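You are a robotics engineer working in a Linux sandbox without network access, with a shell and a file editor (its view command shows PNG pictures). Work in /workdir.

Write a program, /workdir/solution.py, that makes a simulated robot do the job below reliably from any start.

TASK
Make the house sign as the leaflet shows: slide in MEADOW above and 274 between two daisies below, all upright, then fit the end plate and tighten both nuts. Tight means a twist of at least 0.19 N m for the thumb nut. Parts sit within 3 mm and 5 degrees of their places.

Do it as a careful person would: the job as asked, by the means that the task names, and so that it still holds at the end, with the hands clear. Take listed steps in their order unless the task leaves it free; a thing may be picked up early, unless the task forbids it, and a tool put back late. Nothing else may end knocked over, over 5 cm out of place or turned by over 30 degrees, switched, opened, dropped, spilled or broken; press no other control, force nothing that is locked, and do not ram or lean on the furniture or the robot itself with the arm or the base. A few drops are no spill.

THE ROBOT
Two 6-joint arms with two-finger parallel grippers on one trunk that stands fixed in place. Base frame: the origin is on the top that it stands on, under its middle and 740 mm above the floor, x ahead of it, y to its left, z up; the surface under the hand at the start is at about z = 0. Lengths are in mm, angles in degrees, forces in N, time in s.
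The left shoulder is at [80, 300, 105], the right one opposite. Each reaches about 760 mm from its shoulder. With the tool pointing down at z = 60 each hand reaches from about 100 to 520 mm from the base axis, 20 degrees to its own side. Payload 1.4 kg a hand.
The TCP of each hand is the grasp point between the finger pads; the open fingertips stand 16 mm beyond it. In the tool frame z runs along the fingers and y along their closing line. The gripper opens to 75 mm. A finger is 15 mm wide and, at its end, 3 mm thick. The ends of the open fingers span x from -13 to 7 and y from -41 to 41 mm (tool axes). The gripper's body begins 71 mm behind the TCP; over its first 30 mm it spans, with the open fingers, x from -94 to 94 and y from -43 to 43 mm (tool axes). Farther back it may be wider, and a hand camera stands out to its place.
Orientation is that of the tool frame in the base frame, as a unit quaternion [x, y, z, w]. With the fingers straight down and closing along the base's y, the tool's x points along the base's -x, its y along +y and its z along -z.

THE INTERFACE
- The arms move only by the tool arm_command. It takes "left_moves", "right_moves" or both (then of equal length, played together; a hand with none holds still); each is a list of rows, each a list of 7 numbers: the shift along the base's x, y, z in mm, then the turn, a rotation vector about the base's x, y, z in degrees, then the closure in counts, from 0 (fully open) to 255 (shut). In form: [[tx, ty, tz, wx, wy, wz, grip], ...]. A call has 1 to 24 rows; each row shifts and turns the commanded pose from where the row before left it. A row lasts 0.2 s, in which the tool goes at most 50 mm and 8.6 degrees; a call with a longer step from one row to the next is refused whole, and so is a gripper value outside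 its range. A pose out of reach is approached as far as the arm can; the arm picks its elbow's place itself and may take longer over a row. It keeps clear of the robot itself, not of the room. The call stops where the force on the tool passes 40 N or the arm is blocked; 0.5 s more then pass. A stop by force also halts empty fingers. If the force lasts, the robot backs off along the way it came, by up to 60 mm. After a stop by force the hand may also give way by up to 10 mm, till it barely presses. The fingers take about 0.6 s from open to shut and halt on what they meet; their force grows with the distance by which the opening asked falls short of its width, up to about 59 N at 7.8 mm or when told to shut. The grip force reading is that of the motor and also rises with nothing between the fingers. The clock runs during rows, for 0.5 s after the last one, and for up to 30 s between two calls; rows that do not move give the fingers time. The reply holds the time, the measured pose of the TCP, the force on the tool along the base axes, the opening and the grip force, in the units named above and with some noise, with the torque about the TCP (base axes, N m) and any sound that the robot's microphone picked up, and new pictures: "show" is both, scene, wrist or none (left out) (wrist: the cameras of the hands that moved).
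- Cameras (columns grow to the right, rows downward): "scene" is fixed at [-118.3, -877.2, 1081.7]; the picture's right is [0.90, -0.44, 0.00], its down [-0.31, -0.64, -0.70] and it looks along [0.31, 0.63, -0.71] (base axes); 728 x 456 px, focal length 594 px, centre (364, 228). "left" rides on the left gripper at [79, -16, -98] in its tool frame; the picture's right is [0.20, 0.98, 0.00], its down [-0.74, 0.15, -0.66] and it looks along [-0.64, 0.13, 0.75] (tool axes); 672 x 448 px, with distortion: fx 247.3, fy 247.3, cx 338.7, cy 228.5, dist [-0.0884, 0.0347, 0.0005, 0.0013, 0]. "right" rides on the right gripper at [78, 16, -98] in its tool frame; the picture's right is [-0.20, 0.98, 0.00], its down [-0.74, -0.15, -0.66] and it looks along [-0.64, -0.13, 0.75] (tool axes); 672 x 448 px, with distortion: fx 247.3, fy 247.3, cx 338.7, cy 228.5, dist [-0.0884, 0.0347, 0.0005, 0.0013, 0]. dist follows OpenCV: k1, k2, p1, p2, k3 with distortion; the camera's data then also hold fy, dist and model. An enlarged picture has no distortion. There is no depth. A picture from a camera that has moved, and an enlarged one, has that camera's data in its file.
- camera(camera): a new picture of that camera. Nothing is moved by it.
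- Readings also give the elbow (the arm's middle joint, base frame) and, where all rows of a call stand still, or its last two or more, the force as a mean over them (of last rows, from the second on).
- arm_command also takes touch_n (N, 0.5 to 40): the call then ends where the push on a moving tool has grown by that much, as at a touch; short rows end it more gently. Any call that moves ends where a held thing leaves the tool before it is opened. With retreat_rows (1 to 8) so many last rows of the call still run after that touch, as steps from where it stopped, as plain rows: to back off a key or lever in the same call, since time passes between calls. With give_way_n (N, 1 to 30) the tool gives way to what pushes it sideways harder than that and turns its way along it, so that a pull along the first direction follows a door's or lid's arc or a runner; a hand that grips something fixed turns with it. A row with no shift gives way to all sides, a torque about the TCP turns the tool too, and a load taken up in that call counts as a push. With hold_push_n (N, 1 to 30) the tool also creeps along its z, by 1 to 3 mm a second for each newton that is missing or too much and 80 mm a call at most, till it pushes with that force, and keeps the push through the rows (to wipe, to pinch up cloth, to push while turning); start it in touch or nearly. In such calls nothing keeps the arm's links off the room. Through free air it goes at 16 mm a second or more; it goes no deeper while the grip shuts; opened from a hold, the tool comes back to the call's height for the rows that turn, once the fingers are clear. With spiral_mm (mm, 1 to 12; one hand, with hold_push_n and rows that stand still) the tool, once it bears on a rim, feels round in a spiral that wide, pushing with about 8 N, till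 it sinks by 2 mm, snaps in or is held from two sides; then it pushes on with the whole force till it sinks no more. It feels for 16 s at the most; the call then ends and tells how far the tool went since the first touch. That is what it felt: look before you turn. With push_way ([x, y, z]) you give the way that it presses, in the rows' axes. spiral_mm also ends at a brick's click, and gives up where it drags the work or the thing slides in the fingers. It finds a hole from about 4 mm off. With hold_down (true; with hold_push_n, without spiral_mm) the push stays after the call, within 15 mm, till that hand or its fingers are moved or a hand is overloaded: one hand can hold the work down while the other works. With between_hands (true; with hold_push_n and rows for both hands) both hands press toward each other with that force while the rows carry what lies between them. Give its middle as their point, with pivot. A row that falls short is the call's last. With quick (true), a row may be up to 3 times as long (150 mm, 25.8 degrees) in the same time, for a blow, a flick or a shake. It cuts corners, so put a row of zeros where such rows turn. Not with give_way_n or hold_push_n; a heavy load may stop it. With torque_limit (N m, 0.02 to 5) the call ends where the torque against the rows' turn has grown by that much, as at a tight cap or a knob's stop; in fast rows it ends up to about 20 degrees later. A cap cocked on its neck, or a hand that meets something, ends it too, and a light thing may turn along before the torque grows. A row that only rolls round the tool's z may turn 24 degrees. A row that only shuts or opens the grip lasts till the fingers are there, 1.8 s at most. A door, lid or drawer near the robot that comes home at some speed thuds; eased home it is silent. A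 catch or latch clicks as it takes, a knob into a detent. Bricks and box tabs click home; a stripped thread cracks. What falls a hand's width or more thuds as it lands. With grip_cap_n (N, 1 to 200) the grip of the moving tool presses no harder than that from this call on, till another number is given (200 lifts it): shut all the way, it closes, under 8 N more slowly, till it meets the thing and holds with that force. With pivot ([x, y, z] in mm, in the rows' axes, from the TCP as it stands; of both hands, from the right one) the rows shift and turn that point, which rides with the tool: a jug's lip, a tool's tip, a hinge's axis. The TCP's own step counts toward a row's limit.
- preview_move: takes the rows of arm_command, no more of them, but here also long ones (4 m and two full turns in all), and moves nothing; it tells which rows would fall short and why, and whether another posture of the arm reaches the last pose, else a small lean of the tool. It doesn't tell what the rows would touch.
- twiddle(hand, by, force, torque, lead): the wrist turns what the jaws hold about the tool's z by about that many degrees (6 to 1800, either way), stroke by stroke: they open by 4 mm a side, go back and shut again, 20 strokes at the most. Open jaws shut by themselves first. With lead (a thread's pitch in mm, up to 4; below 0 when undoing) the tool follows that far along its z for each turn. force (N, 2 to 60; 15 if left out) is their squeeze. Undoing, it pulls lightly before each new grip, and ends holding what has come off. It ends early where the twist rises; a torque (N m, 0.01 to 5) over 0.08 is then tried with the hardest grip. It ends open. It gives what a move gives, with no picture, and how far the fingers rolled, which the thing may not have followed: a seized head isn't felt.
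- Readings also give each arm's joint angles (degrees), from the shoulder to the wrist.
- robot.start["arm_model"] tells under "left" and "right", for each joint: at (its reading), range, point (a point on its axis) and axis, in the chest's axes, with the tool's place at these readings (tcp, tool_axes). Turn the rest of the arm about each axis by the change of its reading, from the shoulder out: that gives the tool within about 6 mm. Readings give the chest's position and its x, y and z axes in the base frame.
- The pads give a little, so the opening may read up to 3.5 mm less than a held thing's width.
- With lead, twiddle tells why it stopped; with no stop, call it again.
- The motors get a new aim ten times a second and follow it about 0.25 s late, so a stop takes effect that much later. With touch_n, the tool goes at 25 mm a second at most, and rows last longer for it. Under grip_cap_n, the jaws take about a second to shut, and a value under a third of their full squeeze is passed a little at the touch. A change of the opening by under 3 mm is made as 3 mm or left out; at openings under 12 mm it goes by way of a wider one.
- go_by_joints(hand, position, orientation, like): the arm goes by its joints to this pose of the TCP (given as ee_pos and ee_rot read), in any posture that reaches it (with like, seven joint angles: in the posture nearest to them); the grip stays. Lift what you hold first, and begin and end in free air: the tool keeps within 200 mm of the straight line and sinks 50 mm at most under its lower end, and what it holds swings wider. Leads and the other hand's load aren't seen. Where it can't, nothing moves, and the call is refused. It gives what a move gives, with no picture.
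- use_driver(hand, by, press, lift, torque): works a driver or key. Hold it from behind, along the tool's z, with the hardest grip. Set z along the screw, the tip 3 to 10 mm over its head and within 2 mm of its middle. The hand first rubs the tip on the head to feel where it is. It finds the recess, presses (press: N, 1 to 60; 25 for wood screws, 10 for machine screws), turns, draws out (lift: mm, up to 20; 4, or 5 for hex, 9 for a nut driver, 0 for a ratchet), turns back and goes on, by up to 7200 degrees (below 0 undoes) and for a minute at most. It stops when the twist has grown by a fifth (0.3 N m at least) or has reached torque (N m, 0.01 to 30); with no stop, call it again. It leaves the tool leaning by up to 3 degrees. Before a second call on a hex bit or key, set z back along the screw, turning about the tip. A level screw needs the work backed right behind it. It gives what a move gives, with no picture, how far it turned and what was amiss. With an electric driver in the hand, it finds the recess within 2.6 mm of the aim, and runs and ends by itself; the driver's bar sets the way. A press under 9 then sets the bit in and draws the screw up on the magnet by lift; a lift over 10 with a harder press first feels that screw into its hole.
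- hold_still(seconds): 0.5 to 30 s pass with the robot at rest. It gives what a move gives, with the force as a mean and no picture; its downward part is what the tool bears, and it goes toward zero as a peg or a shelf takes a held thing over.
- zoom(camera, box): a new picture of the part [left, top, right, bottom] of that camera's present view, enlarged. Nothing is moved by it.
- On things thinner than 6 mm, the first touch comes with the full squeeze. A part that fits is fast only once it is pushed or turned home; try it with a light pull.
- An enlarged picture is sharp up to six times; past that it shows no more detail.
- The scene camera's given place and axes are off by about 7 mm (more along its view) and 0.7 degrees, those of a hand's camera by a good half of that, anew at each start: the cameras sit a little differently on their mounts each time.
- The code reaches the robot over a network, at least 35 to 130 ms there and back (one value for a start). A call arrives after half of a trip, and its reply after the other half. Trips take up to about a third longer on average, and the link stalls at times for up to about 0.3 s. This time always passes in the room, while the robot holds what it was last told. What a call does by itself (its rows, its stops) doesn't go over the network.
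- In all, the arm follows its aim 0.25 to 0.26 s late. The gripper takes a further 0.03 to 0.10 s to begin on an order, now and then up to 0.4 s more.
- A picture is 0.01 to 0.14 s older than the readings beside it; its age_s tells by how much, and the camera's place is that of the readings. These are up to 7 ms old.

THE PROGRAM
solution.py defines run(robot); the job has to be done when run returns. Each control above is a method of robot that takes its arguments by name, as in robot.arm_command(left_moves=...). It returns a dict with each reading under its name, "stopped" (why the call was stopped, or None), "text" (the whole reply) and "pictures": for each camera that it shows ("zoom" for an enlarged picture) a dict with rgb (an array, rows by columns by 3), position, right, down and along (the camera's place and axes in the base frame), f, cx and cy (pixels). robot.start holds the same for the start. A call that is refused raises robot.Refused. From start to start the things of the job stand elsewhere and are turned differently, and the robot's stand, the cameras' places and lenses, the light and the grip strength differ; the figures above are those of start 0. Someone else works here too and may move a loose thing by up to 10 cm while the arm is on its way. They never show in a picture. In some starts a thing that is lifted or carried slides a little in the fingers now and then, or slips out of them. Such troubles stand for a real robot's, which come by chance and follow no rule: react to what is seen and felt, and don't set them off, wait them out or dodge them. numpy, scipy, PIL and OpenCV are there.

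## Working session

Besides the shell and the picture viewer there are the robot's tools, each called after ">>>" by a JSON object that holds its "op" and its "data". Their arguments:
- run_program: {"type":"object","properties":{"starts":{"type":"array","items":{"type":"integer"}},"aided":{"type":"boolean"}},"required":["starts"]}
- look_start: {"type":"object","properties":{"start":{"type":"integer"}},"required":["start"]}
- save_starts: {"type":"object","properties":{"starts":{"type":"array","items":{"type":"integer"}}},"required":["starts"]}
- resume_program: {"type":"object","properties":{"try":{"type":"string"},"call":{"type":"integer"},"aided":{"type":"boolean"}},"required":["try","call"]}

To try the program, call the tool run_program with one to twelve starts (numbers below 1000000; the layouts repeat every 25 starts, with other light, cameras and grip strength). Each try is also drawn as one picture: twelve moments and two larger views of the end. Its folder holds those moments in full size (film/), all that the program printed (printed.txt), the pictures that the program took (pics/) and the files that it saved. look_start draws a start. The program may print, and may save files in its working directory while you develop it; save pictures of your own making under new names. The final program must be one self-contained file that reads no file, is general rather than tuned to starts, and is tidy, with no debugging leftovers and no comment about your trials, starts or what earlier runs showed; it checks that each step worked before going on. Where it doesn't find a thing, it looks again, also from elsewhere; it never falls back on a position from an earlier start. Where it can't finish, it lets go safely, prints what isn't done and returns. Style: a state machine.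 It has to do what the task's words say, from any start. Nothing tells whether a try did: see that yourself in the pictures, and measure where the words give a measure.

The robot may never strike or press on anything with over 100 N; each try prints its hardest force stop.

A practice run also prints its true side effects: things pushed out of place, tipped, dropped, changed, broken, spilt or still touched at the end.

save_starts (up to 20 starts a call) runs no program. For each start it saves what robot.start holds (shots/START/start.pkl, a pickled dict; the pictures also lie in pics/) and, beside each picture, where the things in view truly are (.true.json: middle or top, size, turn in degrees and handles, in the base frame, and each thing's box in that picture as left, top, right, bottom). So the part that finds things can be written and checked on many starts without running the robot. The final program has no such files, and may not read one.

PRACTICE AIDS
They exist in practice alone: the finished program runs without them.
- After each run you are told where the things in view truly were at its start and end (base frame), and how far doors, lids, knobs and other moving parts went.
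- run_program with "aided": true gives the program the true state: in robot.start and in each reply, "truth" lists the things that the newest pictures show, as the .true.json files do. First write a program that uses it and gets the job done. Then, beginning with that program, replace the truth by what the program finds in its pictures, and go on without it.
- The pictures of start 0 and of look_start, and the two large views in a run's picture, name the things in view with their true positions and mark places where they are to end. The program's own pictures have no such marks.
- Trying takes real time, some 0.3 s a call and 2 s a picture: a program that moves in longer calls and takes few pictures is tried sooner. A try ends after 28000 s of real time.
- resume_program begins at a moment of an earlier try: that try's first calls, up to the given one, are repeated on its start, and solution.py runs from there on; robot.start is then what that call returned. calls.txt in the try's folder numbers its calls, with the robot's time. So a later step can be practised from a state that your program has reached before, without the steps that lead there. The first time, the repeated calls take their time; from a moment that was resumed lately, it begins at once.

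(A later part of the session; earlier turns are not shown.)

```bash
cd /workdir && wc -l src/*.py && cat dev/cfg.json
```

```text
   105 src/a_math.py
   234 src/b_arm.py
   164 src/c_shapes.py
   170 src/d_view.py
   257 src/e_find.py
   320 src/f_world.py
   270 src/g_plan.py
   179 src/h_work.py
   399 src/i_job.py
  2098 total
{}
```

```bash
cd /workdir && cat src/a_math.py src/b_arm.py
```

```text
"""Assemble the house sign: MEADOW above, daisy-2-7-4-daisy below, end plate, two thumb nuts.

Lengths are in mm and angles in degrees; poses are 4x4 matrices. A thing's own frame has its origin
in the middle of its underside and z upward. The job runs as a state machine (class Job).
"""
import collections
import contextlib
import copy
import itertools

import cv2
import numpy as np
from scipy.spatial.transform import Rotation

X, Y, Z = np.eye(3)


class Setback(Exception):
    """A step did not work; the state machine recovers and tries again."""


class Blocked(Setback):
    """A pose is of no use: the arm can't get there, or its camera can't see from there."""


class Resisted(Setback):
    """A turn has ended at its torque limit."""


# ---------------------------------------------------------------- poses

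def turn(axis, degrees):
    """Rotation about the x (0), y (1) or z (2) axis; takes arrays of angles."""
    angle = np.radians(degrees)
    T = np.tile(np.eye(4), np.shape(angle) + (1, 1))
    i, j = (axis + 1) % 3, (axis + 2) % 3
    T[..., i, i] = T[..., j, j] = np.cos(angle)
    T[..., j, i] = np.sin(angle)
    T[..., i, j] = -np.sin(angle)
    return T


def shift(x=0.0, y=0.0, z=0.0):
    offset = np.stack(np.broadcast_arrays(x, y, z), -1)
    T = np.tile(np.eye(4), offset.shape[:-1] + (1, 1))
    T[..., :3, 3] = offset
    return T


def pose(R, position):
    T = np.eye(4)
    T[:3, :3], T[:3, 3] = R, position
    return T


def flat(x, y, yaw, z=0.0):
    return shift(x, y, z) @ turn(2, yaw)


def inv(T):
    return np.linalg.inv(T)


def apply(T, points):
    """Transform points (n, 3) by a pose or by a stack of poses."""
    points = np.asarray(points, float)
    origin = T[..., :3, 3] if T.ndim == 2 else T[..., None, :3, 3]
    return points @ np.swapaxes(T[..., :3, :3], -1, -2) + origin


def twist(x):
    return pose(Rotation.from_rotvec(x[3:], degrees=True).as_matrix(), x[:3])


def untwist(T):
    return np.r_[T[:3, 3], Rotation.from_matrix(T[:3, :3]).as_rotvec(degrees=True)]


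def yaw_of(T):
    return np.degrees(np.arctan2(T[..., 1, 0], T[..., 0, 0]))


def tilt_of(T):
    return np.degrees(np.arccos(np.clip(T[..., 2, 2], -1, 1)))


def levelled(T):
    return flat(T[0, 3], T[1, 3], yaw_of(T), T[2, 3])


def wrap(degrees, period=360):
    return (degrees + period / 2) % period - period / 2


def length(v):
    return np.linalg.norm(v, axis=-1)


def apart(A, B):
    """Distance in plan between two poses."""
    return length(A[..., :2, 3] - B[..., :2, 3])


def grid(*axes):
    return np.array(list(itertools.product(*axes)), float)


# ---------------------------------------------------------------- arms

# Joints: azimuth, shoulder, elbow, wrist pitch, wrist yaw, roll.
JOINT_AXES = (2, 1, 1, 1, 0, 2)
JOINT_OFFSETS = ((20, 0, 0), (0, 0, 264), (-60, 0, 245), (0, 0, 74.1), (0, 0, 0))
TCP_OFFSET = np.array([44, 0, 166.2])
JOINT_LOW = np.array([-125, -80, 26, -86, -80, -116.0])
JOINT_HIGH = np.array([125, 112, 172, 86.5, 80, 116.0])
JOINT_MIDDLE = np.array([0, 25, 80, 70, 0, 0.0])
LINK_MASSES = ((1, (0, 0, 132), 1.4), (2, (-55, 0, 125), 1.0), (3, (0, 0, 50), 0.45),
               (4, (0, 0, 10), 0.4), (5, (10, 0, 70), 0.8))
FRICTION = np.array([0.17, 0.35, 0.42, 0.27, 0.2, 0.2])
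OPEN, TIP = 75.0, 16.0


class Arm:
    """One arm: its kinematics, what is learnt about its errors, and its moves.

    Joint vectors q are always as the motors read them. `error` holds, for each joint, a zero
    offset, a gain and a flex under gravity, and then small twists of the tool and of the foot.
    """

    ERROR_MEAN = np.r_[[0] * 6, [0] * 6, 0, 0, 0, 1.0, 0.3, 0.3, [0] * 6, 0, 0, 0, 0, -0.7, 0]
    ERROR_SPREAD = np.r_[0.6, 1.2, 1.5, 2.5, 2, 2.5, 0.4, 1.2, 1, 1.5, 1.5, 0.3, 0.01, 0.3, 0.5, 1, 1, 0.5,
                         1.2, 1.2, 1.2, 0.3, 0.3, 0.3, 12, 3, 2, 0.3, 0.5, 0.01]

    def __init__(self, robot, name):
        self.robot, self.name = robot, name
        model = robot.start["arm_model"][name]
        self.side = 1 if name == "left" else -1
        self.axis_sign = np.sign(model["axis"][0][2])
        self.base = np.round(np.add(robot.start["chest position"], [*model["point"][0][:2], 0]))
        self.error = self.ERROR_MEAN.copy()
        self.mount = nominal_mount(self.side)
        self.drag = np.c_[np.zeros(6), FRICTION, np.zeros((6, 2))]
        self.drag_cov = np.tile(np.diag([0.35, 0.09, 0.08, 0.02]) ** 2, (6, 1, 1))
        self.closure = 0
        self.read(robot.start)
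        self.command, self.in_step = self.chain(self.q)[-1], False

    # -- kinematics

    def chain(self, q):
        """Poses of the six links and of the TCP."""
        links = [shift(*self.base) @ turn(2, q[..., 0])]
        for j, offset in enumerate(JOINT_OFFSETS, 1):
            links.append(links[-1] @ shift(*offset) @ turn(JOINT_AXES[j], q[..., j]))
        return links + [links[-1] @ shift(*TCP_OFFSET)]

    def angles(self, T):
        """Joint angles of the ideal arm for TCP poses; NaN where they are out of reach."""
        wrist = T[..., :3, 3] - T[..., :3, :3] @ TCP_OFFSET - self.base
        azimuth = np.degrees(np.arctan2(wrist[..., 1], wrist[..., 0]))
        local = turn(2, -azimuth) @ T
        yaw = -np.degrees(np.arcsin(np.clip(local[..., 1, 2], -1, 1)))
        pitch = np.arctan2(local[..., 0, 2], local[..., 2, 2])
        out = length(wrist[..., :2]) - JOINT_OFFSETS[0][0] - JOINT_OFFSETS[3][2] * np.sin(pitch)
        up = wrist[..., 2] - JOINT_OFFSETS[3][2] * np.cos(pitch)
        upper, fore = length(np.array(JOINT_OFFSETS[1:3]))
        cosine = (out ** 2 + up ** 2 - upper ** 2 - fore ** 2) / (2 * upper * fore)
        bend = np.arccos(np.where(np.abs(cosine) <= 1, cosine, np.nan))
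        shoulder = np.degrees(np.arctan2(out, up) - np.arctan2(fore * np.sin(bend), upper + fore * cosine))
        elbow = np.degrees(bend + np.arctan2(-JOINT_OFFSETS[2][0], JOINT_OFFSETS[2][2]))
        pitch = np.degrees(pitch)
        roll = yaw_of(turn(0, -yaw) @ turn(1, -pitch) @ local)
        return np.stack([azimuth, shoulder, elbow, wrap(pitch - shoulder - elbow), yaw, roll], -1)

    def gravity(self, q):
        """Torque of gravity on each joint, N m."""
        links, torque = self.chain(q), np.zeros(np.shape(q))
        for link, centre, mass in LINK_MASSES:
            point = links[link][..., :3, :3] @ centre + links[link][..., :3, 3]
            for j in range(1, link + 1):
                axis, lever = links[j][..., :3, JOINT_AXES[j]], point - links[j][..., :3, 3]
                torque[..., j] += (axis[..., 1] * lever[..., 0] - axis[..., 0] * lever[..., 1]) * mass * 9.81e-3
        return torque

    def error_terms(self, q):
        return np.stack([np.ones(np.shape(q)), np.radians(q - JOINT_MIDDLE), self.gravity(q)], -2)

    def deviation(self, q):
        return (self.error_terms(q) * self.error[:18].reshape(3, 6)).sum(-2)

    def footing(self):
        return shift(*self.base) @ twist(self.error[24:]) @ shift(*-self.base)

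    def tool(self, q=None):
        """True pose of the TCP."""
        q = self.q if q is None else q
        return self.footing() @ self.chain(q + self.deviation(q))[-1] @ twist(self.error[18:24])

    def solve(self, T):
        """Joint readings at which the TCP truly has the pose T; NaN beyond the joints' limits."""
        ideal = self.angles(inv(self.footing()) @ T @ inv(twist(self.error[18:24])))
        q = ideal - self.deviation(ideal - self.deviation(ideal))
        return np.where(((q >= JOINT_LOW) & (q <= JOINT_HIGH)).all(-1, keepdims=True), q, np.nan)

    # -- readings

    def read(self, reply):
        """Take the joint angles from a reply, refined by the finer reading of the TCP's place."""
        r, s = reply[self.name + "_joint angles"], self.axis_sign
        q = np.array([s * r[0], r[1], r[3], r[4], s * (r[5] - 90), s * r[6]])
        places = self.chain(q + np.r_[np.zeros((1, 6)), 0.01 * np.eye(6)])[-1][:, :3, 3]
        J = (places[1:] - places[0]).T / 0.01
        self.q = q + J.T @ np.linalg.solve(J @ J.T + 3 * np.eye(3), reply[self.name + "_ee_pos"] - places[0])
        self.gap = reply[self.name + "_finger_gap"]
        self.reply = reply

    # -- joint friction: how far the command has to lead a joint

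    def drag_terms(self, q, heading):
        torque = self.gravity(q)
        return np.stack([np.ones(np.shape(q)), heading, torque, heading * np.abs(torque)], -1)

    def lead(self, q, heading):
        return (self.drag_terms(q, heading) * self.drag).sum(-1)

    def learn_drag(self, before, heading):
        """Kalman update from a free move that began at `before` and ended along `heading`."""
        travel = self.q - before
        terms, lag = self.drag_terms(self.q, heading), self.angles(self.command) - self.q
        self.drag_cov[:, 0, 0] += 0.025 ** 2 + (0.0012 * length(travel)) ** 2
        self.drag_cov[:, 1, 1] += 0.008 ** 2
        for j in np.flatnonzero(np.abs(heading) == 1):
            surprise = lag[j] - terms[j] @ self.drag[j]
            if travel[j] * heading[j] > 0.04 or surprise * heading[j] > 0:
                spread = self.drag_cov[j] @ terms[j]
                gain = spread / (terms[j] @ spread + 0.14 ** 2)
                self.drag[j] += gain * np.clip(surprise, -0.6, 0.6)
                self.drag_cov[j] -= np.outer(gain, spread)

    # -- moves

    def rows(self, aims, quick):
        """Rows that lead the commanded pose through joint aims, and the pose each one ends in."""
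        rows, ends, T = [], [], self.command
        for a, b in zip([self.angles(T), *aims], aims):
            step = untwist(inv(self.chain(a)[-1]) @ self.chain(b)[-1])
            count = int(max(length(step[:3]) / 46, length(step[3:]) / 8.1) / (3 if quick else 1)) + 1
            for goal in self.chain(np.linspace(a, b, count + 1)[1:])[-1]:
                move = np.round(goal[:3, 3] - T[:3, 3], 1)
                spin = np.round(Rotation.from_matrix(goal[:3, :3] @ T[:3, :3].T).as_rotvec(degrees=True), 1)
                T = pose(Rotation.from_rotvec(spin, degrees=True).as_matrix() @ T[:3, :3], T[:3, 3] + move)
                rows.append([*move.tolist(), *spin.tolist(), self.closure])
                ends.append(T)
        return rows, ends

    def call(self, rows, **options):
        self.read(self.robot.arm_command(**{self.name + "_moves": rows}, **options))
        why = self.reply["stopped"] or ("a move fell short" if "short" in self.reply["text"] else None)
        if why:
            self.lose_step()
            raise (Resisted if "torque grew" in why else Blocked)(f"the {self.name} arm stopped: {why}")

    def lose_step(self):
        """The commanded pose is no longer known exactly."""
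        self.command, self.in_step = self.chain(self.q + self.lead(self.q, np.zeros(6)))[-1], False

    def regain_step(self):
        """In free air, set the commanded pose anew where it is; close to its body the robot may refuse that."""
        if self.in_step:
            return
        position = np.round(self.command[:3, 3], 1)
        orientation = np.round(Rotation.from_matrix(self.command[:3, :3]).as_quat(), 4)
        with contextlib.suppress(self.robot.Refused):
            self.read(self.robot.go_by_joints(hand=self.name, position=position.tolist(), orientation=orientation.tolist()))
            self.command, self.in_step = pose(Rotation.from_quat(orientation).as_matrix(), position), True

    def follow(self, path, free=True, **options):
        """Move through joint readings, leading each joint by its friction."""
        before = self.q
        steps = np.diff([before, *path], axis=0)
        headings = np.clip(steps * len(path) / 0.15, -1, 1)
        aims = np.clip(path + self.lead(path, headings), JOINT_LOW - 1, JOINT_HIGH + 1)
        rows, ends = self.rows(aims, options.get("quick"))
        for first in range(0, len(rows), 24):
            self.call(rows[first:first + 24], **options)
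            self.command = ends[first:first + 24][-1]
        if free and self.in_step:
            self.learn_drag(before, headings[-1] * (np.abs(headings[len(path) // 2:].mean(0)) == 1))

    def sweep(self, postures):
        """Joint-space path through postures, slowing toward its end."""
        path = [self.q]
        for goal in postures:
            trial = self.chain(np.linspace(path[-1], goal, 21))[-1]
            turns = Rotation.from_matrix(np.swapaxes(trial[:-1, :3, :3], 1, 2) @ trial[1:, :3, :3]).magnitude()
            pace = max(length(np.diff(trial[:, :3, 3], axis=0)).max() / 40, np.degrees(turns.max()) / 7.3)
            path += list(np.linspace(path[-1], goal, int(20 * pace) + 2)[1:])
        return np.array(path[1:-1] + [path[-1] + share * (path[-2] - path[-1]) for share in (0.4, 0.12, 0)])

    def straight(self, goal, pace=12.0):
        """Joint readings along a straight line of the TCP, at most `pace` mm a row."""
        start = self.tool()
        way = untwist(inv(start) @ goal)
        count = max(int(max(length(way[:3]) / pace, length(way[3:]) / 5)) + 1, 3)
        path = self.solve(np.array([start @ twist(way * share) for share in np.arange(1, count + 1) / count]))
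        if np.isnan(path[-1]).any():
            raise Blocked(f"a pose is beyond the {self.name} arm's reach")
        return path[~np.isnan(path[:, 0])]

    def miss(self, goal):
        """How far the TCP is from a pose: shift along the base's axes and angle."""
        T = self.tool()
        return T[:3, 3] - goal[:3, 3], length(untwist(inv(goal) @ T)[3:])

    def settle(self, goal, within=0.7, tries=5):
        """Go straight to a pose in free air, correcting until the readings agree."""
        for _ in range(tries):
            offset, angle = self.miss(goal)
            if length(offset) < within and angle < 0.5 * within:
                break
            self.follow(self.straight(goal))

    def want_gap(self, gap):
        """The fingers go to this opening with the next rows."""
        self.closure = int(round(np.clip(255 * (1 - gap / OPEN), 0, 255)))

    def set_gap(self, gap, **options):
        self.want_gap(gap)
        self.call([[0, 0, 0, 0, 0, 0, self.closure]], **options)


def nominal_mount(side):
    """Pose of a hand camera (x right, y down, z along the view) in its tool frame."""
    return shift(78.7, -16.4 * side, -97.8) @ turn(2, 90 - 11.7 * side) @ turn(0, -41.03)


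def upright(yaw, lean=0.0):
    """Tool pointing down, its camera toward -x at yaw 0, the fingers leaning away from the camera."""
    return turn(2, yaw) @ turn(1, 180 - np.asarray(lean))
```

```bash
cd /workdir && cat src/c_shapes.py src/d_view.py
```

```text
# ---------------------------------------------------------------- shapes

# In the sign frame's own axes x runs toward its open end and y toward the upper row.
TILE_LENGTH, TILE_THICK, BEVEL, BAND_Y, WAVE_Y = 55.0, 8.0, 0.25, 21.6, -19.5
FLOOR, RAIL_TOP, LIP_TOP, STUD_TOP = 14.4, 17.7, 25.9, 38.0
CHANNEL_END, CHANNEL_Y, BAY_X = 105.2, 33.2, 131.0
STUD_X, STUD_Y, STUD_RADIUS = 131.0, 67.4, 2.9
PLATE_THICK, NUT_RADIUS, NUT_BOSS, NUT_HEIGHT = 8.0, 12.25, 4.0, 13.0
LIPS, RAILS = ((-7.6, 7.6), (58.6, 74.1), (-74.1, -58.6)), ((-5, 5), (61.4, 74.1), (-74.1, -61.4))
NEAR_SIDE, ANY_SIDE, FAR_SIDE = 1, 0, -1


def segment(a, b, outward, step=4.0):
    """Edge samples as rows of point, tangent and outward direction."""
    a, b = np.array(a, float), np.array(b, float)
    count = max(2, int(length(b - a) / step))
    points = a + (np.arange(count)[:, None] + 0.5) / count * (b - a)
    return np.c_[points, np.tile(np.r_[(b - a) / length(b - a), outward], (count, 1))]


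def rectangle(x0, x1, y0, y1, z, step=4.0):
    """Edge samples that run counterclockwise."""
    sides = (((x1, y0 + 1), (x1, y1 - 1), X), ((x1 - 1, y1), (x0 + 1, y1), Y),
             ((x0, y1 - 1), (x0, y0 + 1), -X), ((x0 + 1, y0), (x1 - 1, y0), -Y))
    return np.vstack([segment((*a, z), (*b, z), outward, step) for a, b, outward in sides])


def circle(x, y, z, radius, count):
    spokes = turn(2, np.arange(count) * 360 / count)
    return np.c_[(x, y, z) + radius * spokes[:, :3, 0], spokes[:, :3, 1], spokes[:, :3, 0]]


def box(x0, x1, y0, y1, z0, z1):
    return [(x0, min(y0, y1), z0), (x1, max(y0, y1), z1)]


def corners(extent):
    return grid(*np.transpose(extent))


def hidden(eye, points, boxes):
    """Which points are hidden from the eye by one of the boxes."""
    ray = (eye - points)[:, None] + 1e-9
    a, b = (boxes[:, 0] + 0.15 - points[:, None]) / ray, (boxes[:, 1] - 0.15 - points[:, None]) / ray
    enter, leave = np.minimum(a, b).max(2), np.maximum(a, b).min(2)
    return ((leave > np.maximum(enter, 0)) & (enter < 1)).any(1)


class Shape:
    """Solid boxes, and groups of edges: (samples, the side on which they show, radius of their rounding)."""

    def __init__(self, boxes, groups, vertices=None):
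        self.boxes, self.groups = np.array(boxes, float), groups
        self.vertices = corners(self.boxes[0]) if vertices is None else vertices
        self.half = self.boxes[:, 1, :2].max(0)
        self.samples = np.vstack([group[0] for group in groups])
        self.sides, self.radii = np.repeat([group[1:] for group in groups], [len(group[0]) for group in groups], 0).T

    def edges(self, eye):
        """Edge samples that can be seen from a point of the shape's frame."""
        found, rounded = self.samples.copy(), self.radii > 0
        sight = (eye - found[:, :3]) / length(eye - found[:, :3])[:, None]
        shown = self.sides * (sight * found[:, 6:]).sum(1) >= 0.06 * np.abs(self.sides)
        grazed = np.cross(found[rounded, 3:6], sight[rounded])
        found[rounded, 6:] = grazed / length(grazed)[:, None]
        found[:, :3] += self.radii[:, None] * found[:, 6:]
        found = found[shown]
        return found if len(self.boxes) == 1 else found[~hidden(eye, found[:, :3], self.boxes)]

    def hull(self, margin=0.0):
        """Corners of the main body, widened in plan."""
        return self.vertices * (*(1 + margin / self.half), 1)

    def outline(self, eye):
        """The visible edges that have the bare table beyond them."""
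        found = self.edges(eye)
        beyond = found[:, :3] + found[:, 6:]
        ground = eye + (beyond - eye) * (eye[2] / (eye[2] - beyond[:, 2]))[:, None]
        return found[~hidden(eye, ground, self.boxes)]


def tile_shape(width):
    x, y = width / 2, TILE_LENGTH / 2
    face = rectangle(BEVEL - x, x - BEVEL, BEVEL - y, y - BEVEL, TILE_THICK, 1.5)
    band = segment((1 - x, BAND_Y, TILE_THICK), (x - 1, BAND_Y, TILE_THICK), Y, 2)
    return Shape([box(-x, x, -y, y, 0, TILE_THICK)], [(face, ANY_SIDE, 0), (band, ANY_SIDE, 0)])


def plate_shape():
    return Shape([box(-25, 25, -78, 78, 0, PLATE_THICK), box(-7, 7, -22, 22, 0, 20)],
                 [(rectangle(-25, 25, -78, 78, PLATE_THICK, 2.5), ANY_SIDE, 0),
                  (rectangle(-25, 25, -78, 78, 0, 2.5), NEAR_SIDE, 0),
                  *((circle(0, y, PLATE_THICK, 3.75, 12), ANY_SIDE, 0) for y in (-STUD_Y, STUD_Y))])


def nut_shape():
    r = NUT_RADIUS
    return Shape([box(-r, r, -r, r, 0, NUT_HEIGHT)],
                 [(circle(0, 0, NUT_HEIGHT, r, 60), ANY_SIDE, 0), (circle(0, 0, NUT_BOSS, r, 40), NEAR_SIDE, 0),
                  (circle(0, 0, NUT_HEIGHT, 3.3, 20), ANY_SIDE, 0)],
                 np.vstack([circle(0, 0, z, radius, 12)[:, :3] for z, radius in ((0, 8), (NUT_BOSS, r), (NUT_HEIGHT, r))]))


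def stud_shape(x, y, foot):
    """A stud from the height `foot` up to its chamfer."""
    low, high = (x, y, foot + 2), (x, y, STUD_TOP - 2)
    flanks = np.vstack([segment(low, high, X, 0.8), segment(high, low, X, 0.8)])
    return Shape([box(x - 1.7, x + 1.7, y - 1.7, y + 1.7, 0, STUD_TOP - 1.5)],
                 [(flanks, ANY_SIDE, STUD_RADIUS), (circle(x, y, STUD_TOP - 1.2, STUD_RADIUS, 24), FAR_SIDE, 0)])


def frame_shape(closed):
    """The slab with its fixed plate, lips and studs, and with either the low rails or the end plate."""
    boxes = [box(-158.5, 158.5, -78.5, 78.5, 1.5, FLOOR - 1.2), box(-156, -106, -78, 78, 0, LIP_TOP),
             box(-138, -124, -22, 22, 0, 38)]
    groups = [(rectangle(-156, 156, -76, 76, FLOOR - 4), FAR_SIDE, 4), (rectangle(-156, 156, -76, 76, 4, 5), NEAR_SIDE, 4),
              (rectangle(-156, -106, -78, 78, LIP_TOP), ANY_SIDE, 0)]
    for side, lip, rail in zip((0, 1, -1), LIPS, RAILS):
        top = rectangle(-106, CHANNEL_END, *lip, LIP_TOP, 3)
        outermost, end = top[:, 7] * side > 0, top[:, 6] > 0
        boxes += [box(-106, CHANNEL_END, *lip, 0, LIP_TOP), box(CHANNEL_END, 156, *rail, 0, RAIL_TOP - 1)]
        groups += [(top[~outermost & ~(end & closed)], ANY_SIDE, 0), (top[outermost], FAR_SIDE, 0)]
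        if not closed:
            groups += [(rectangle(CHANNEL_END, 156.1, *rail, z, 2.5), shown, 0)
                       for z, shown in ((FLOOR, NEAR_SIDE), (RAIL_TOP - 0.9, FAR_SIDE))]
        if side:
            stud = stud_shape(STUD_X, side * STUD_Y, RAIL_TOP + closed * PLATE_THICK + 2)
            boxes += [*stud.boxes, box(-138, -124, side * 60, side * 75, 0, 31)]
            groups += stud.groups
    if closed:
        plate, place = plate_shape(), np.r_[STUD_X, 0, RAIL_TOP, [0] * 6]
        boxes += list(plate.boxes + place[:3])
        groups += [(plate.groups[0][0] + place, FAR_SIDE, 0)]
    return Shape(boxes, groups)


def finger_hull(side, gap):
    """Corners of one finger in the tool frame."""
    sections = ((TIP, -3, 6.5, 3), (0, -13, 7, 5.5), (-20, -28, 7, 12), (-40, -42, 8, 20), (-60, -60, 10, 27))
    return np.array([(x, side * (gap / 2 + y), z) for z, back, front, thick in sections
                     for x in (back, front) for y in (0, thick)], float)


# Painted strokes on each tile: a width, then the points of a line.
GLYPHS = {
    "M": ((1.8, -10, 16, -10, -13), (3.5, -8, 15, -0.5, -11), (1.8, -0.5, -11, 8, 16), (3.5, 9.5, 15, 9.5, -12)),
    "E": ((4.5, -5.5, 14, -5.5, -11), (2, -11, 15.5, 9, 15.5, 9, 11), (2, -5, 2, 6, 2), (2, -11, -12.5, 10, -12.5, 10, -7)),
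    "A": ((2, -12, -13, -9, -13, 0, 16), (4.5, 0.5, 14, 9, -11.5), (2, -6, -3, 5, -3)),
    "D": ((4.5, -6.5, 14, -6.5, -11), (2, -11, 15.5, 3, 15.5), (4, 4, 14, 9, 9, 10.5, 1, 9, -7, 4, -11), (2, -11, -12.5, 3, -12.5)),
    "O": ((4, -7.5, 12, -10.5, 5, -10.5, -2, -7.5, -9), (4, 7.5, 12, 10.5, 5, 10.5, -2, 7.5, -9),
          (2, -7, 13, -3, 15.7, 3, 15.7, 7, 13), (2, -7, -10, -3, -12.7, 3, -12.7, 7, -10)),
    "W": ((3.5, -11, 15, -5, -12), (1.8, -5, -13, 0, 11), (3.5, 0.5, 10, 5.5, -12), (1.8, 5.5, -13, 11.5, 16)),
    "2": ((2, -6.5, 11, -4, 15.5, 2, 15.5), (3.7, 3, 14, 5.3, 10, 3.5, 3, -5.5, -10), (3.5, -6, -12, 7, -12)),
    "7": ((3.5, -6, 14.5, 7, 14.5), (3.2, 7.3, 13, -2.5, -12)),
    "4": ((4.5, 3.5, 14, 3.5, -11), (2, 2, 16, -8.5, -4), (3, -8, -4.5, 8, -4.5)),
    "5": ((3, -5, 14.5, 6, 14.5), (2, -6, 15, -6, 3), (3.7, -2, 3.3, 3, 2.5, 6, -2, 6, -7, 3.5, -11), (2, 3, -12, -1, -13, -7, -11.5)),
    "daisy": ((25, 0, 1.7, 0, 1.7),),
}
WIDTHS = {label: 35.0 if label in "MEADOW" else 42.0 for label in GLYPHS}
SHAPES = {"frame": frame_shape(False), "closed frame": frame_shape(True), "plate": plate_shape(), "nut": nut_shape(),
          "stud": stud_shape(0, 0, RAIL_TOP + PLATE_THICK + 1),
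          **{label: tile_shape(width) for label, width in WIDTHS.items()}}


# ---------------------------------------------------------------- pictures

WARMTH = np.array([0, 1, 0], np.float32)
BRIGHTNESS = np.array([1, 0, 0], np.float32)


class View:
    """One picture with its camera. `colour` holds log brightness, warmth (red over blue) and greenness."""

    def __init__(self, picture, eye):
        rgb = np.asarray(picture["rgb"], np.float32)
        self.focal = np.array([picture["f"], picture.get("fy", picture["f"])])
        self.centre = np.array([picture["cx"], picture["cy"]]) - 0.5
        self.distortion = np.array(picture.get("dist", [0] * 5), float)
        self.size = np.array(rgb.shape[1::-1])
        self.eye = eye
        log = np.log(rgb + 12)
        self.colour = np.dstack([log.mean(2), log[..., 0] - log[..., 2], log[..., 1] - log[..., ::2].mean(2)])
        self.plain = rgb / (1.7 * rgb.mean())
        self.free = np.ones(rgb.shape[:2], np.uint8)
        self.blurs = {}

    @property
    def camera(self):
        return self.eye.camera()

    def scale(self, place):
        """Pixels a mm at a place in the camera's frame."""
        return self.focal[0] / length(place[:3, 3])

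    def blurred(self, pixels):
        step = round(2.5 * np.log(max(pixels, 0.4)))
        if step not in self.blurs:
            self.blurs[step] = cv2.GaussianBlur(self.colour, (0, 0), np.exp(step / 2.5))
        return self.blurs[step]

    def pixels(self, points):
        """Pixels of points given in the camera's frame."""
        depth = np.maximum(points[..., 2], 1e-3)
        x, y = points[..., 0] / depth, points[..., 1] / depth
        r = np.minimum(x * x + y * y, 4)
        k1, k2, p1, p2, k3 = self.distortion
        gain = 1 + r * (k1 + r * (k2 + r * k3))
        return np.stack([x * gain + 2 * p1 * x * y + p2 * (r + 2 * x * x),
                         y * gain + p1 * (r + 2 * y * y) + 2 * p2 * x * y], -1) * self.focal + self.centre

    @staticmethod
    def sample(image, uv, method=cv2.INTER_LINEAR, border=cv2.BORDER_REPLICATE):
        places = np.clip(uv, -10, 4000).astype(np.float32).reshape(uv.shape[0], -1, 2)
        return cv2.remap(image, places, None, method, borderMode=border).reshape(uv.shape[:-1] + image.shape[2:])

    def shows(self, uv):
        return self.sample(self.free, uv, cv2.INTER_NEAREST, cv2.BORDER_CONSTANT) > 0

    def hide(self, points):
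        """Mask the hull of points given in the camera's frame."""
        points = points[points[:, 2] > 5]
        if len(points) > 2:
            hull = cv2.convexHull(np.clip(self.pixels(points), -9000, 9000).astype(np.int32))
            cv2.fillConvexPoly(self.free, hull, 0)

    def without(self, hulls):
        """The same view with some hulls masked, which are given in the base frame."""
        view = copy.copy(self)
        view.free = self.free.copy()
        for points in hulls:
            view.hide(apply(inv(self.camera), points))
        return view

    def plan(self, in_camera, xs, ys):
        """Colours on a grid in the plane z = 0 of a frame (rows along x), and where they are seen."""
        points = in_camera[:3, 3] + xs[:, None, None] * in_camera[:3, 0] + ys[None, :, None] * in_camera[:3, 1]
        uv = self.pixels(points)
        coarse = self.focal[0] * (xs[1] - xs[0]) / max(np.median(length(points)), 50)
        return self.sample(self.blurred(0.4 * coarse), uv), self.shows(uv) & (points[..., 2] > 10)

    def edge_normals(self, in_camera, edges):
        points = apply(in_camera, edges[:, :3])
        uv = self.pixels(points)
        along, outward = (self.pixels(points + 0.2 * edges[:, k:k + 3] @ in_camera[:3, :3].T) - uv for k in (3, 6))
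        normals = along[:, ::-1] * (-1, 1) / (length(along)[:, None] + 1e-9)
        return uv, normals * np.where((outward * normals).sum(1) < 0, -1, 1)[:, None]

    def nearest_edges(self, uv, normals, reach, rising):
        """Offset and strength of the likeliest edge along each normal.

        `rising` names the colour that grows outward; with None any contrast counts."""
        steps = np.arange(-reach - 1.5, reach + 1.6, 0.5)
        across = np.array([-1.5, 0, 1.5])[:, None] * (normals[:, ::-1] * (-1, 1))[:, None, None]
        places = (uv[:, None] + steps[:, None] * normals[:, None])[:, :, None] + across
        profile = self.sample(self.plain if rising is None else self.colour, places).mean(2)
        slope = profile[:, 3:] - profile[:, :-3]
        slope = length(slope) if rising is None else slope @ rising
        seen = self.shows(places[:, :, 1])
        seen, steps = seen[:, 5:] & seen[:, :-5], steps[2:-3] + 0.25
        before, here, after = slope[:, :-2], slope[:, 1:-1], slope[:, 2:]
        merit = np.sqrt(np.maximum(here, 0)) * np.exp(-(steps / reach) ** 2) * ((here >= after) & (here > before) & seen)
        at = np.arange(len(uv)), merit.argmax(1)
        vertex = 0.25 * (after[at] - before[at]) / np.maximum(2 * here[at] - before[at] - after[at], 1e-6)
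        found = merit[at] > 0
        return np.where(found, steps[at[1]] + vertex, 0), np.where(found, here[at], 0)

    def likely_places(self, shape, place, reach):
        """Shifts of a place at which a shape's edges have the most contrast across them, best first."""
        edges = shape.edges(inv(place)[:3, 3])
        edges = edges[self.shows(self.pixels(apply(place, edges[:, :3]))[None])[0]] if len(edges) else edges
        if len(edges) < 15:
            return
        edges, step = edges[::len(edges) // 150 + 1], max(1.5 / self.scale(place), 1.2)
        nudges = grid(*[np.arange(-reach, reach, step)] * 2, range(-4, 5, 2))
        across = self.edge_normals(place, edges)[1] * max(1, 0.6 * step * self.scale(place))
        uv, image = self.pixels(apply(place, edges[:, :3] + nudges[:, None])), cv2.GaussianBlur(self.plain, (0, 0), 1)
        contrast = length(self.sample(image, uv + across) - self.sample(image, uv - across))
        merit = (np.minimum(contrast, 0.08) * self.shows(uv)).mean(1)
        for _ in range(4):
            best = nudges[merit.argmax()]
            merit[length(nudges - best) < 3] = 0
            yield place @ shift(*best)

    def fit(self, expected, stages, spread, start=None):
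        """Pose of a shape in the camera's frame, from its edges.

        Each stage is (edges seen from a point, reach in pixels, rising colour); `spread` tells how far
        the pose may differ from the expected one along and about each of its own axes."""
        T, prior = expected if start is None else start, np.diag(1 / np.square(spread, dtype=float))
        for edges_from, reach, rising in stages:
            edges = edges_from(inv(T)[:3, 3])
            uv, normals = self.edge_normals(T, edges) if len(edges) else (np.zeros((1, 2)) - 9, None)
            seen = self.shows(uv[:, None])[:, 0]
            if seen.sum() < 15:
                return Fit(self.eye, T)
            edges, uv, normals = edges[seen], uv[seen], normals[seen]
            offsets, strength = self.nearest_edges(uv, normals, reach, rising)
            goals = uv + offsets[:, None] * normals
            for scale in np.maximum(reach / np.array([1, 2, 4, 4]), 0.5):
                points = apply(T, edges[:, :3])
                uv = self.pixels(points)
                errors = ((goals - uv) * normals).sum(1)
                slopes = np.stack([((self.pixels(points + 0.1 * T[:3, k]) - uv) * normals).sum(1) * 10
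                                   for k in range(3)], 1)
                J = np.c_[slopes, np.radians(np.cross(edges[:, :3], slopes))]
                weights = np.clip((strength - 0.02) / 0.08, 0, 1) / (2 * scale * (1 + (errors / scale) ** 2)) ** 2
                information = J.T @ (J * weights[:, None])
                pull = J.T @ (weights * errors) - prior @ untwist(inv(expected) @ T)
                T = T @ twist(np.linalg.solve(information + prior, pull))
        good = (np.abs(errors) < 1 + 0.2 * self.focal[0] / T[2, 3]) & (strength > 0.04)
        Fit.latest = edges, errors, good  # dev
        offset = untwist(inv(expected) @ T)
        return Fit(self.eye, T, information, good.mean(), good.sum(), offset @ prior @ offset)


class Fit:
    """A measured pose in a camera's frame, with the share and number of edge samples that bear it out.

    Its merit is that share, less some for the surprise of finding the thing there."""

    def __init__(self, eye, in_camera, information=None, share=0.0, count=0, surprise=0.0):
        self.eye, self.in_camera, self.information, self.label = eye, in_camera, information, None
        self.share, self.count, self.merit = share, count, share - 0.01 * surprise
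        self.detail = Fit.latest if count else None  # dev

    @property
    def pose(self):
        return self.eye.camera() @ self.in_camera

    def named(self, label, sound):
        self.label = label
        return self if sound else None
```

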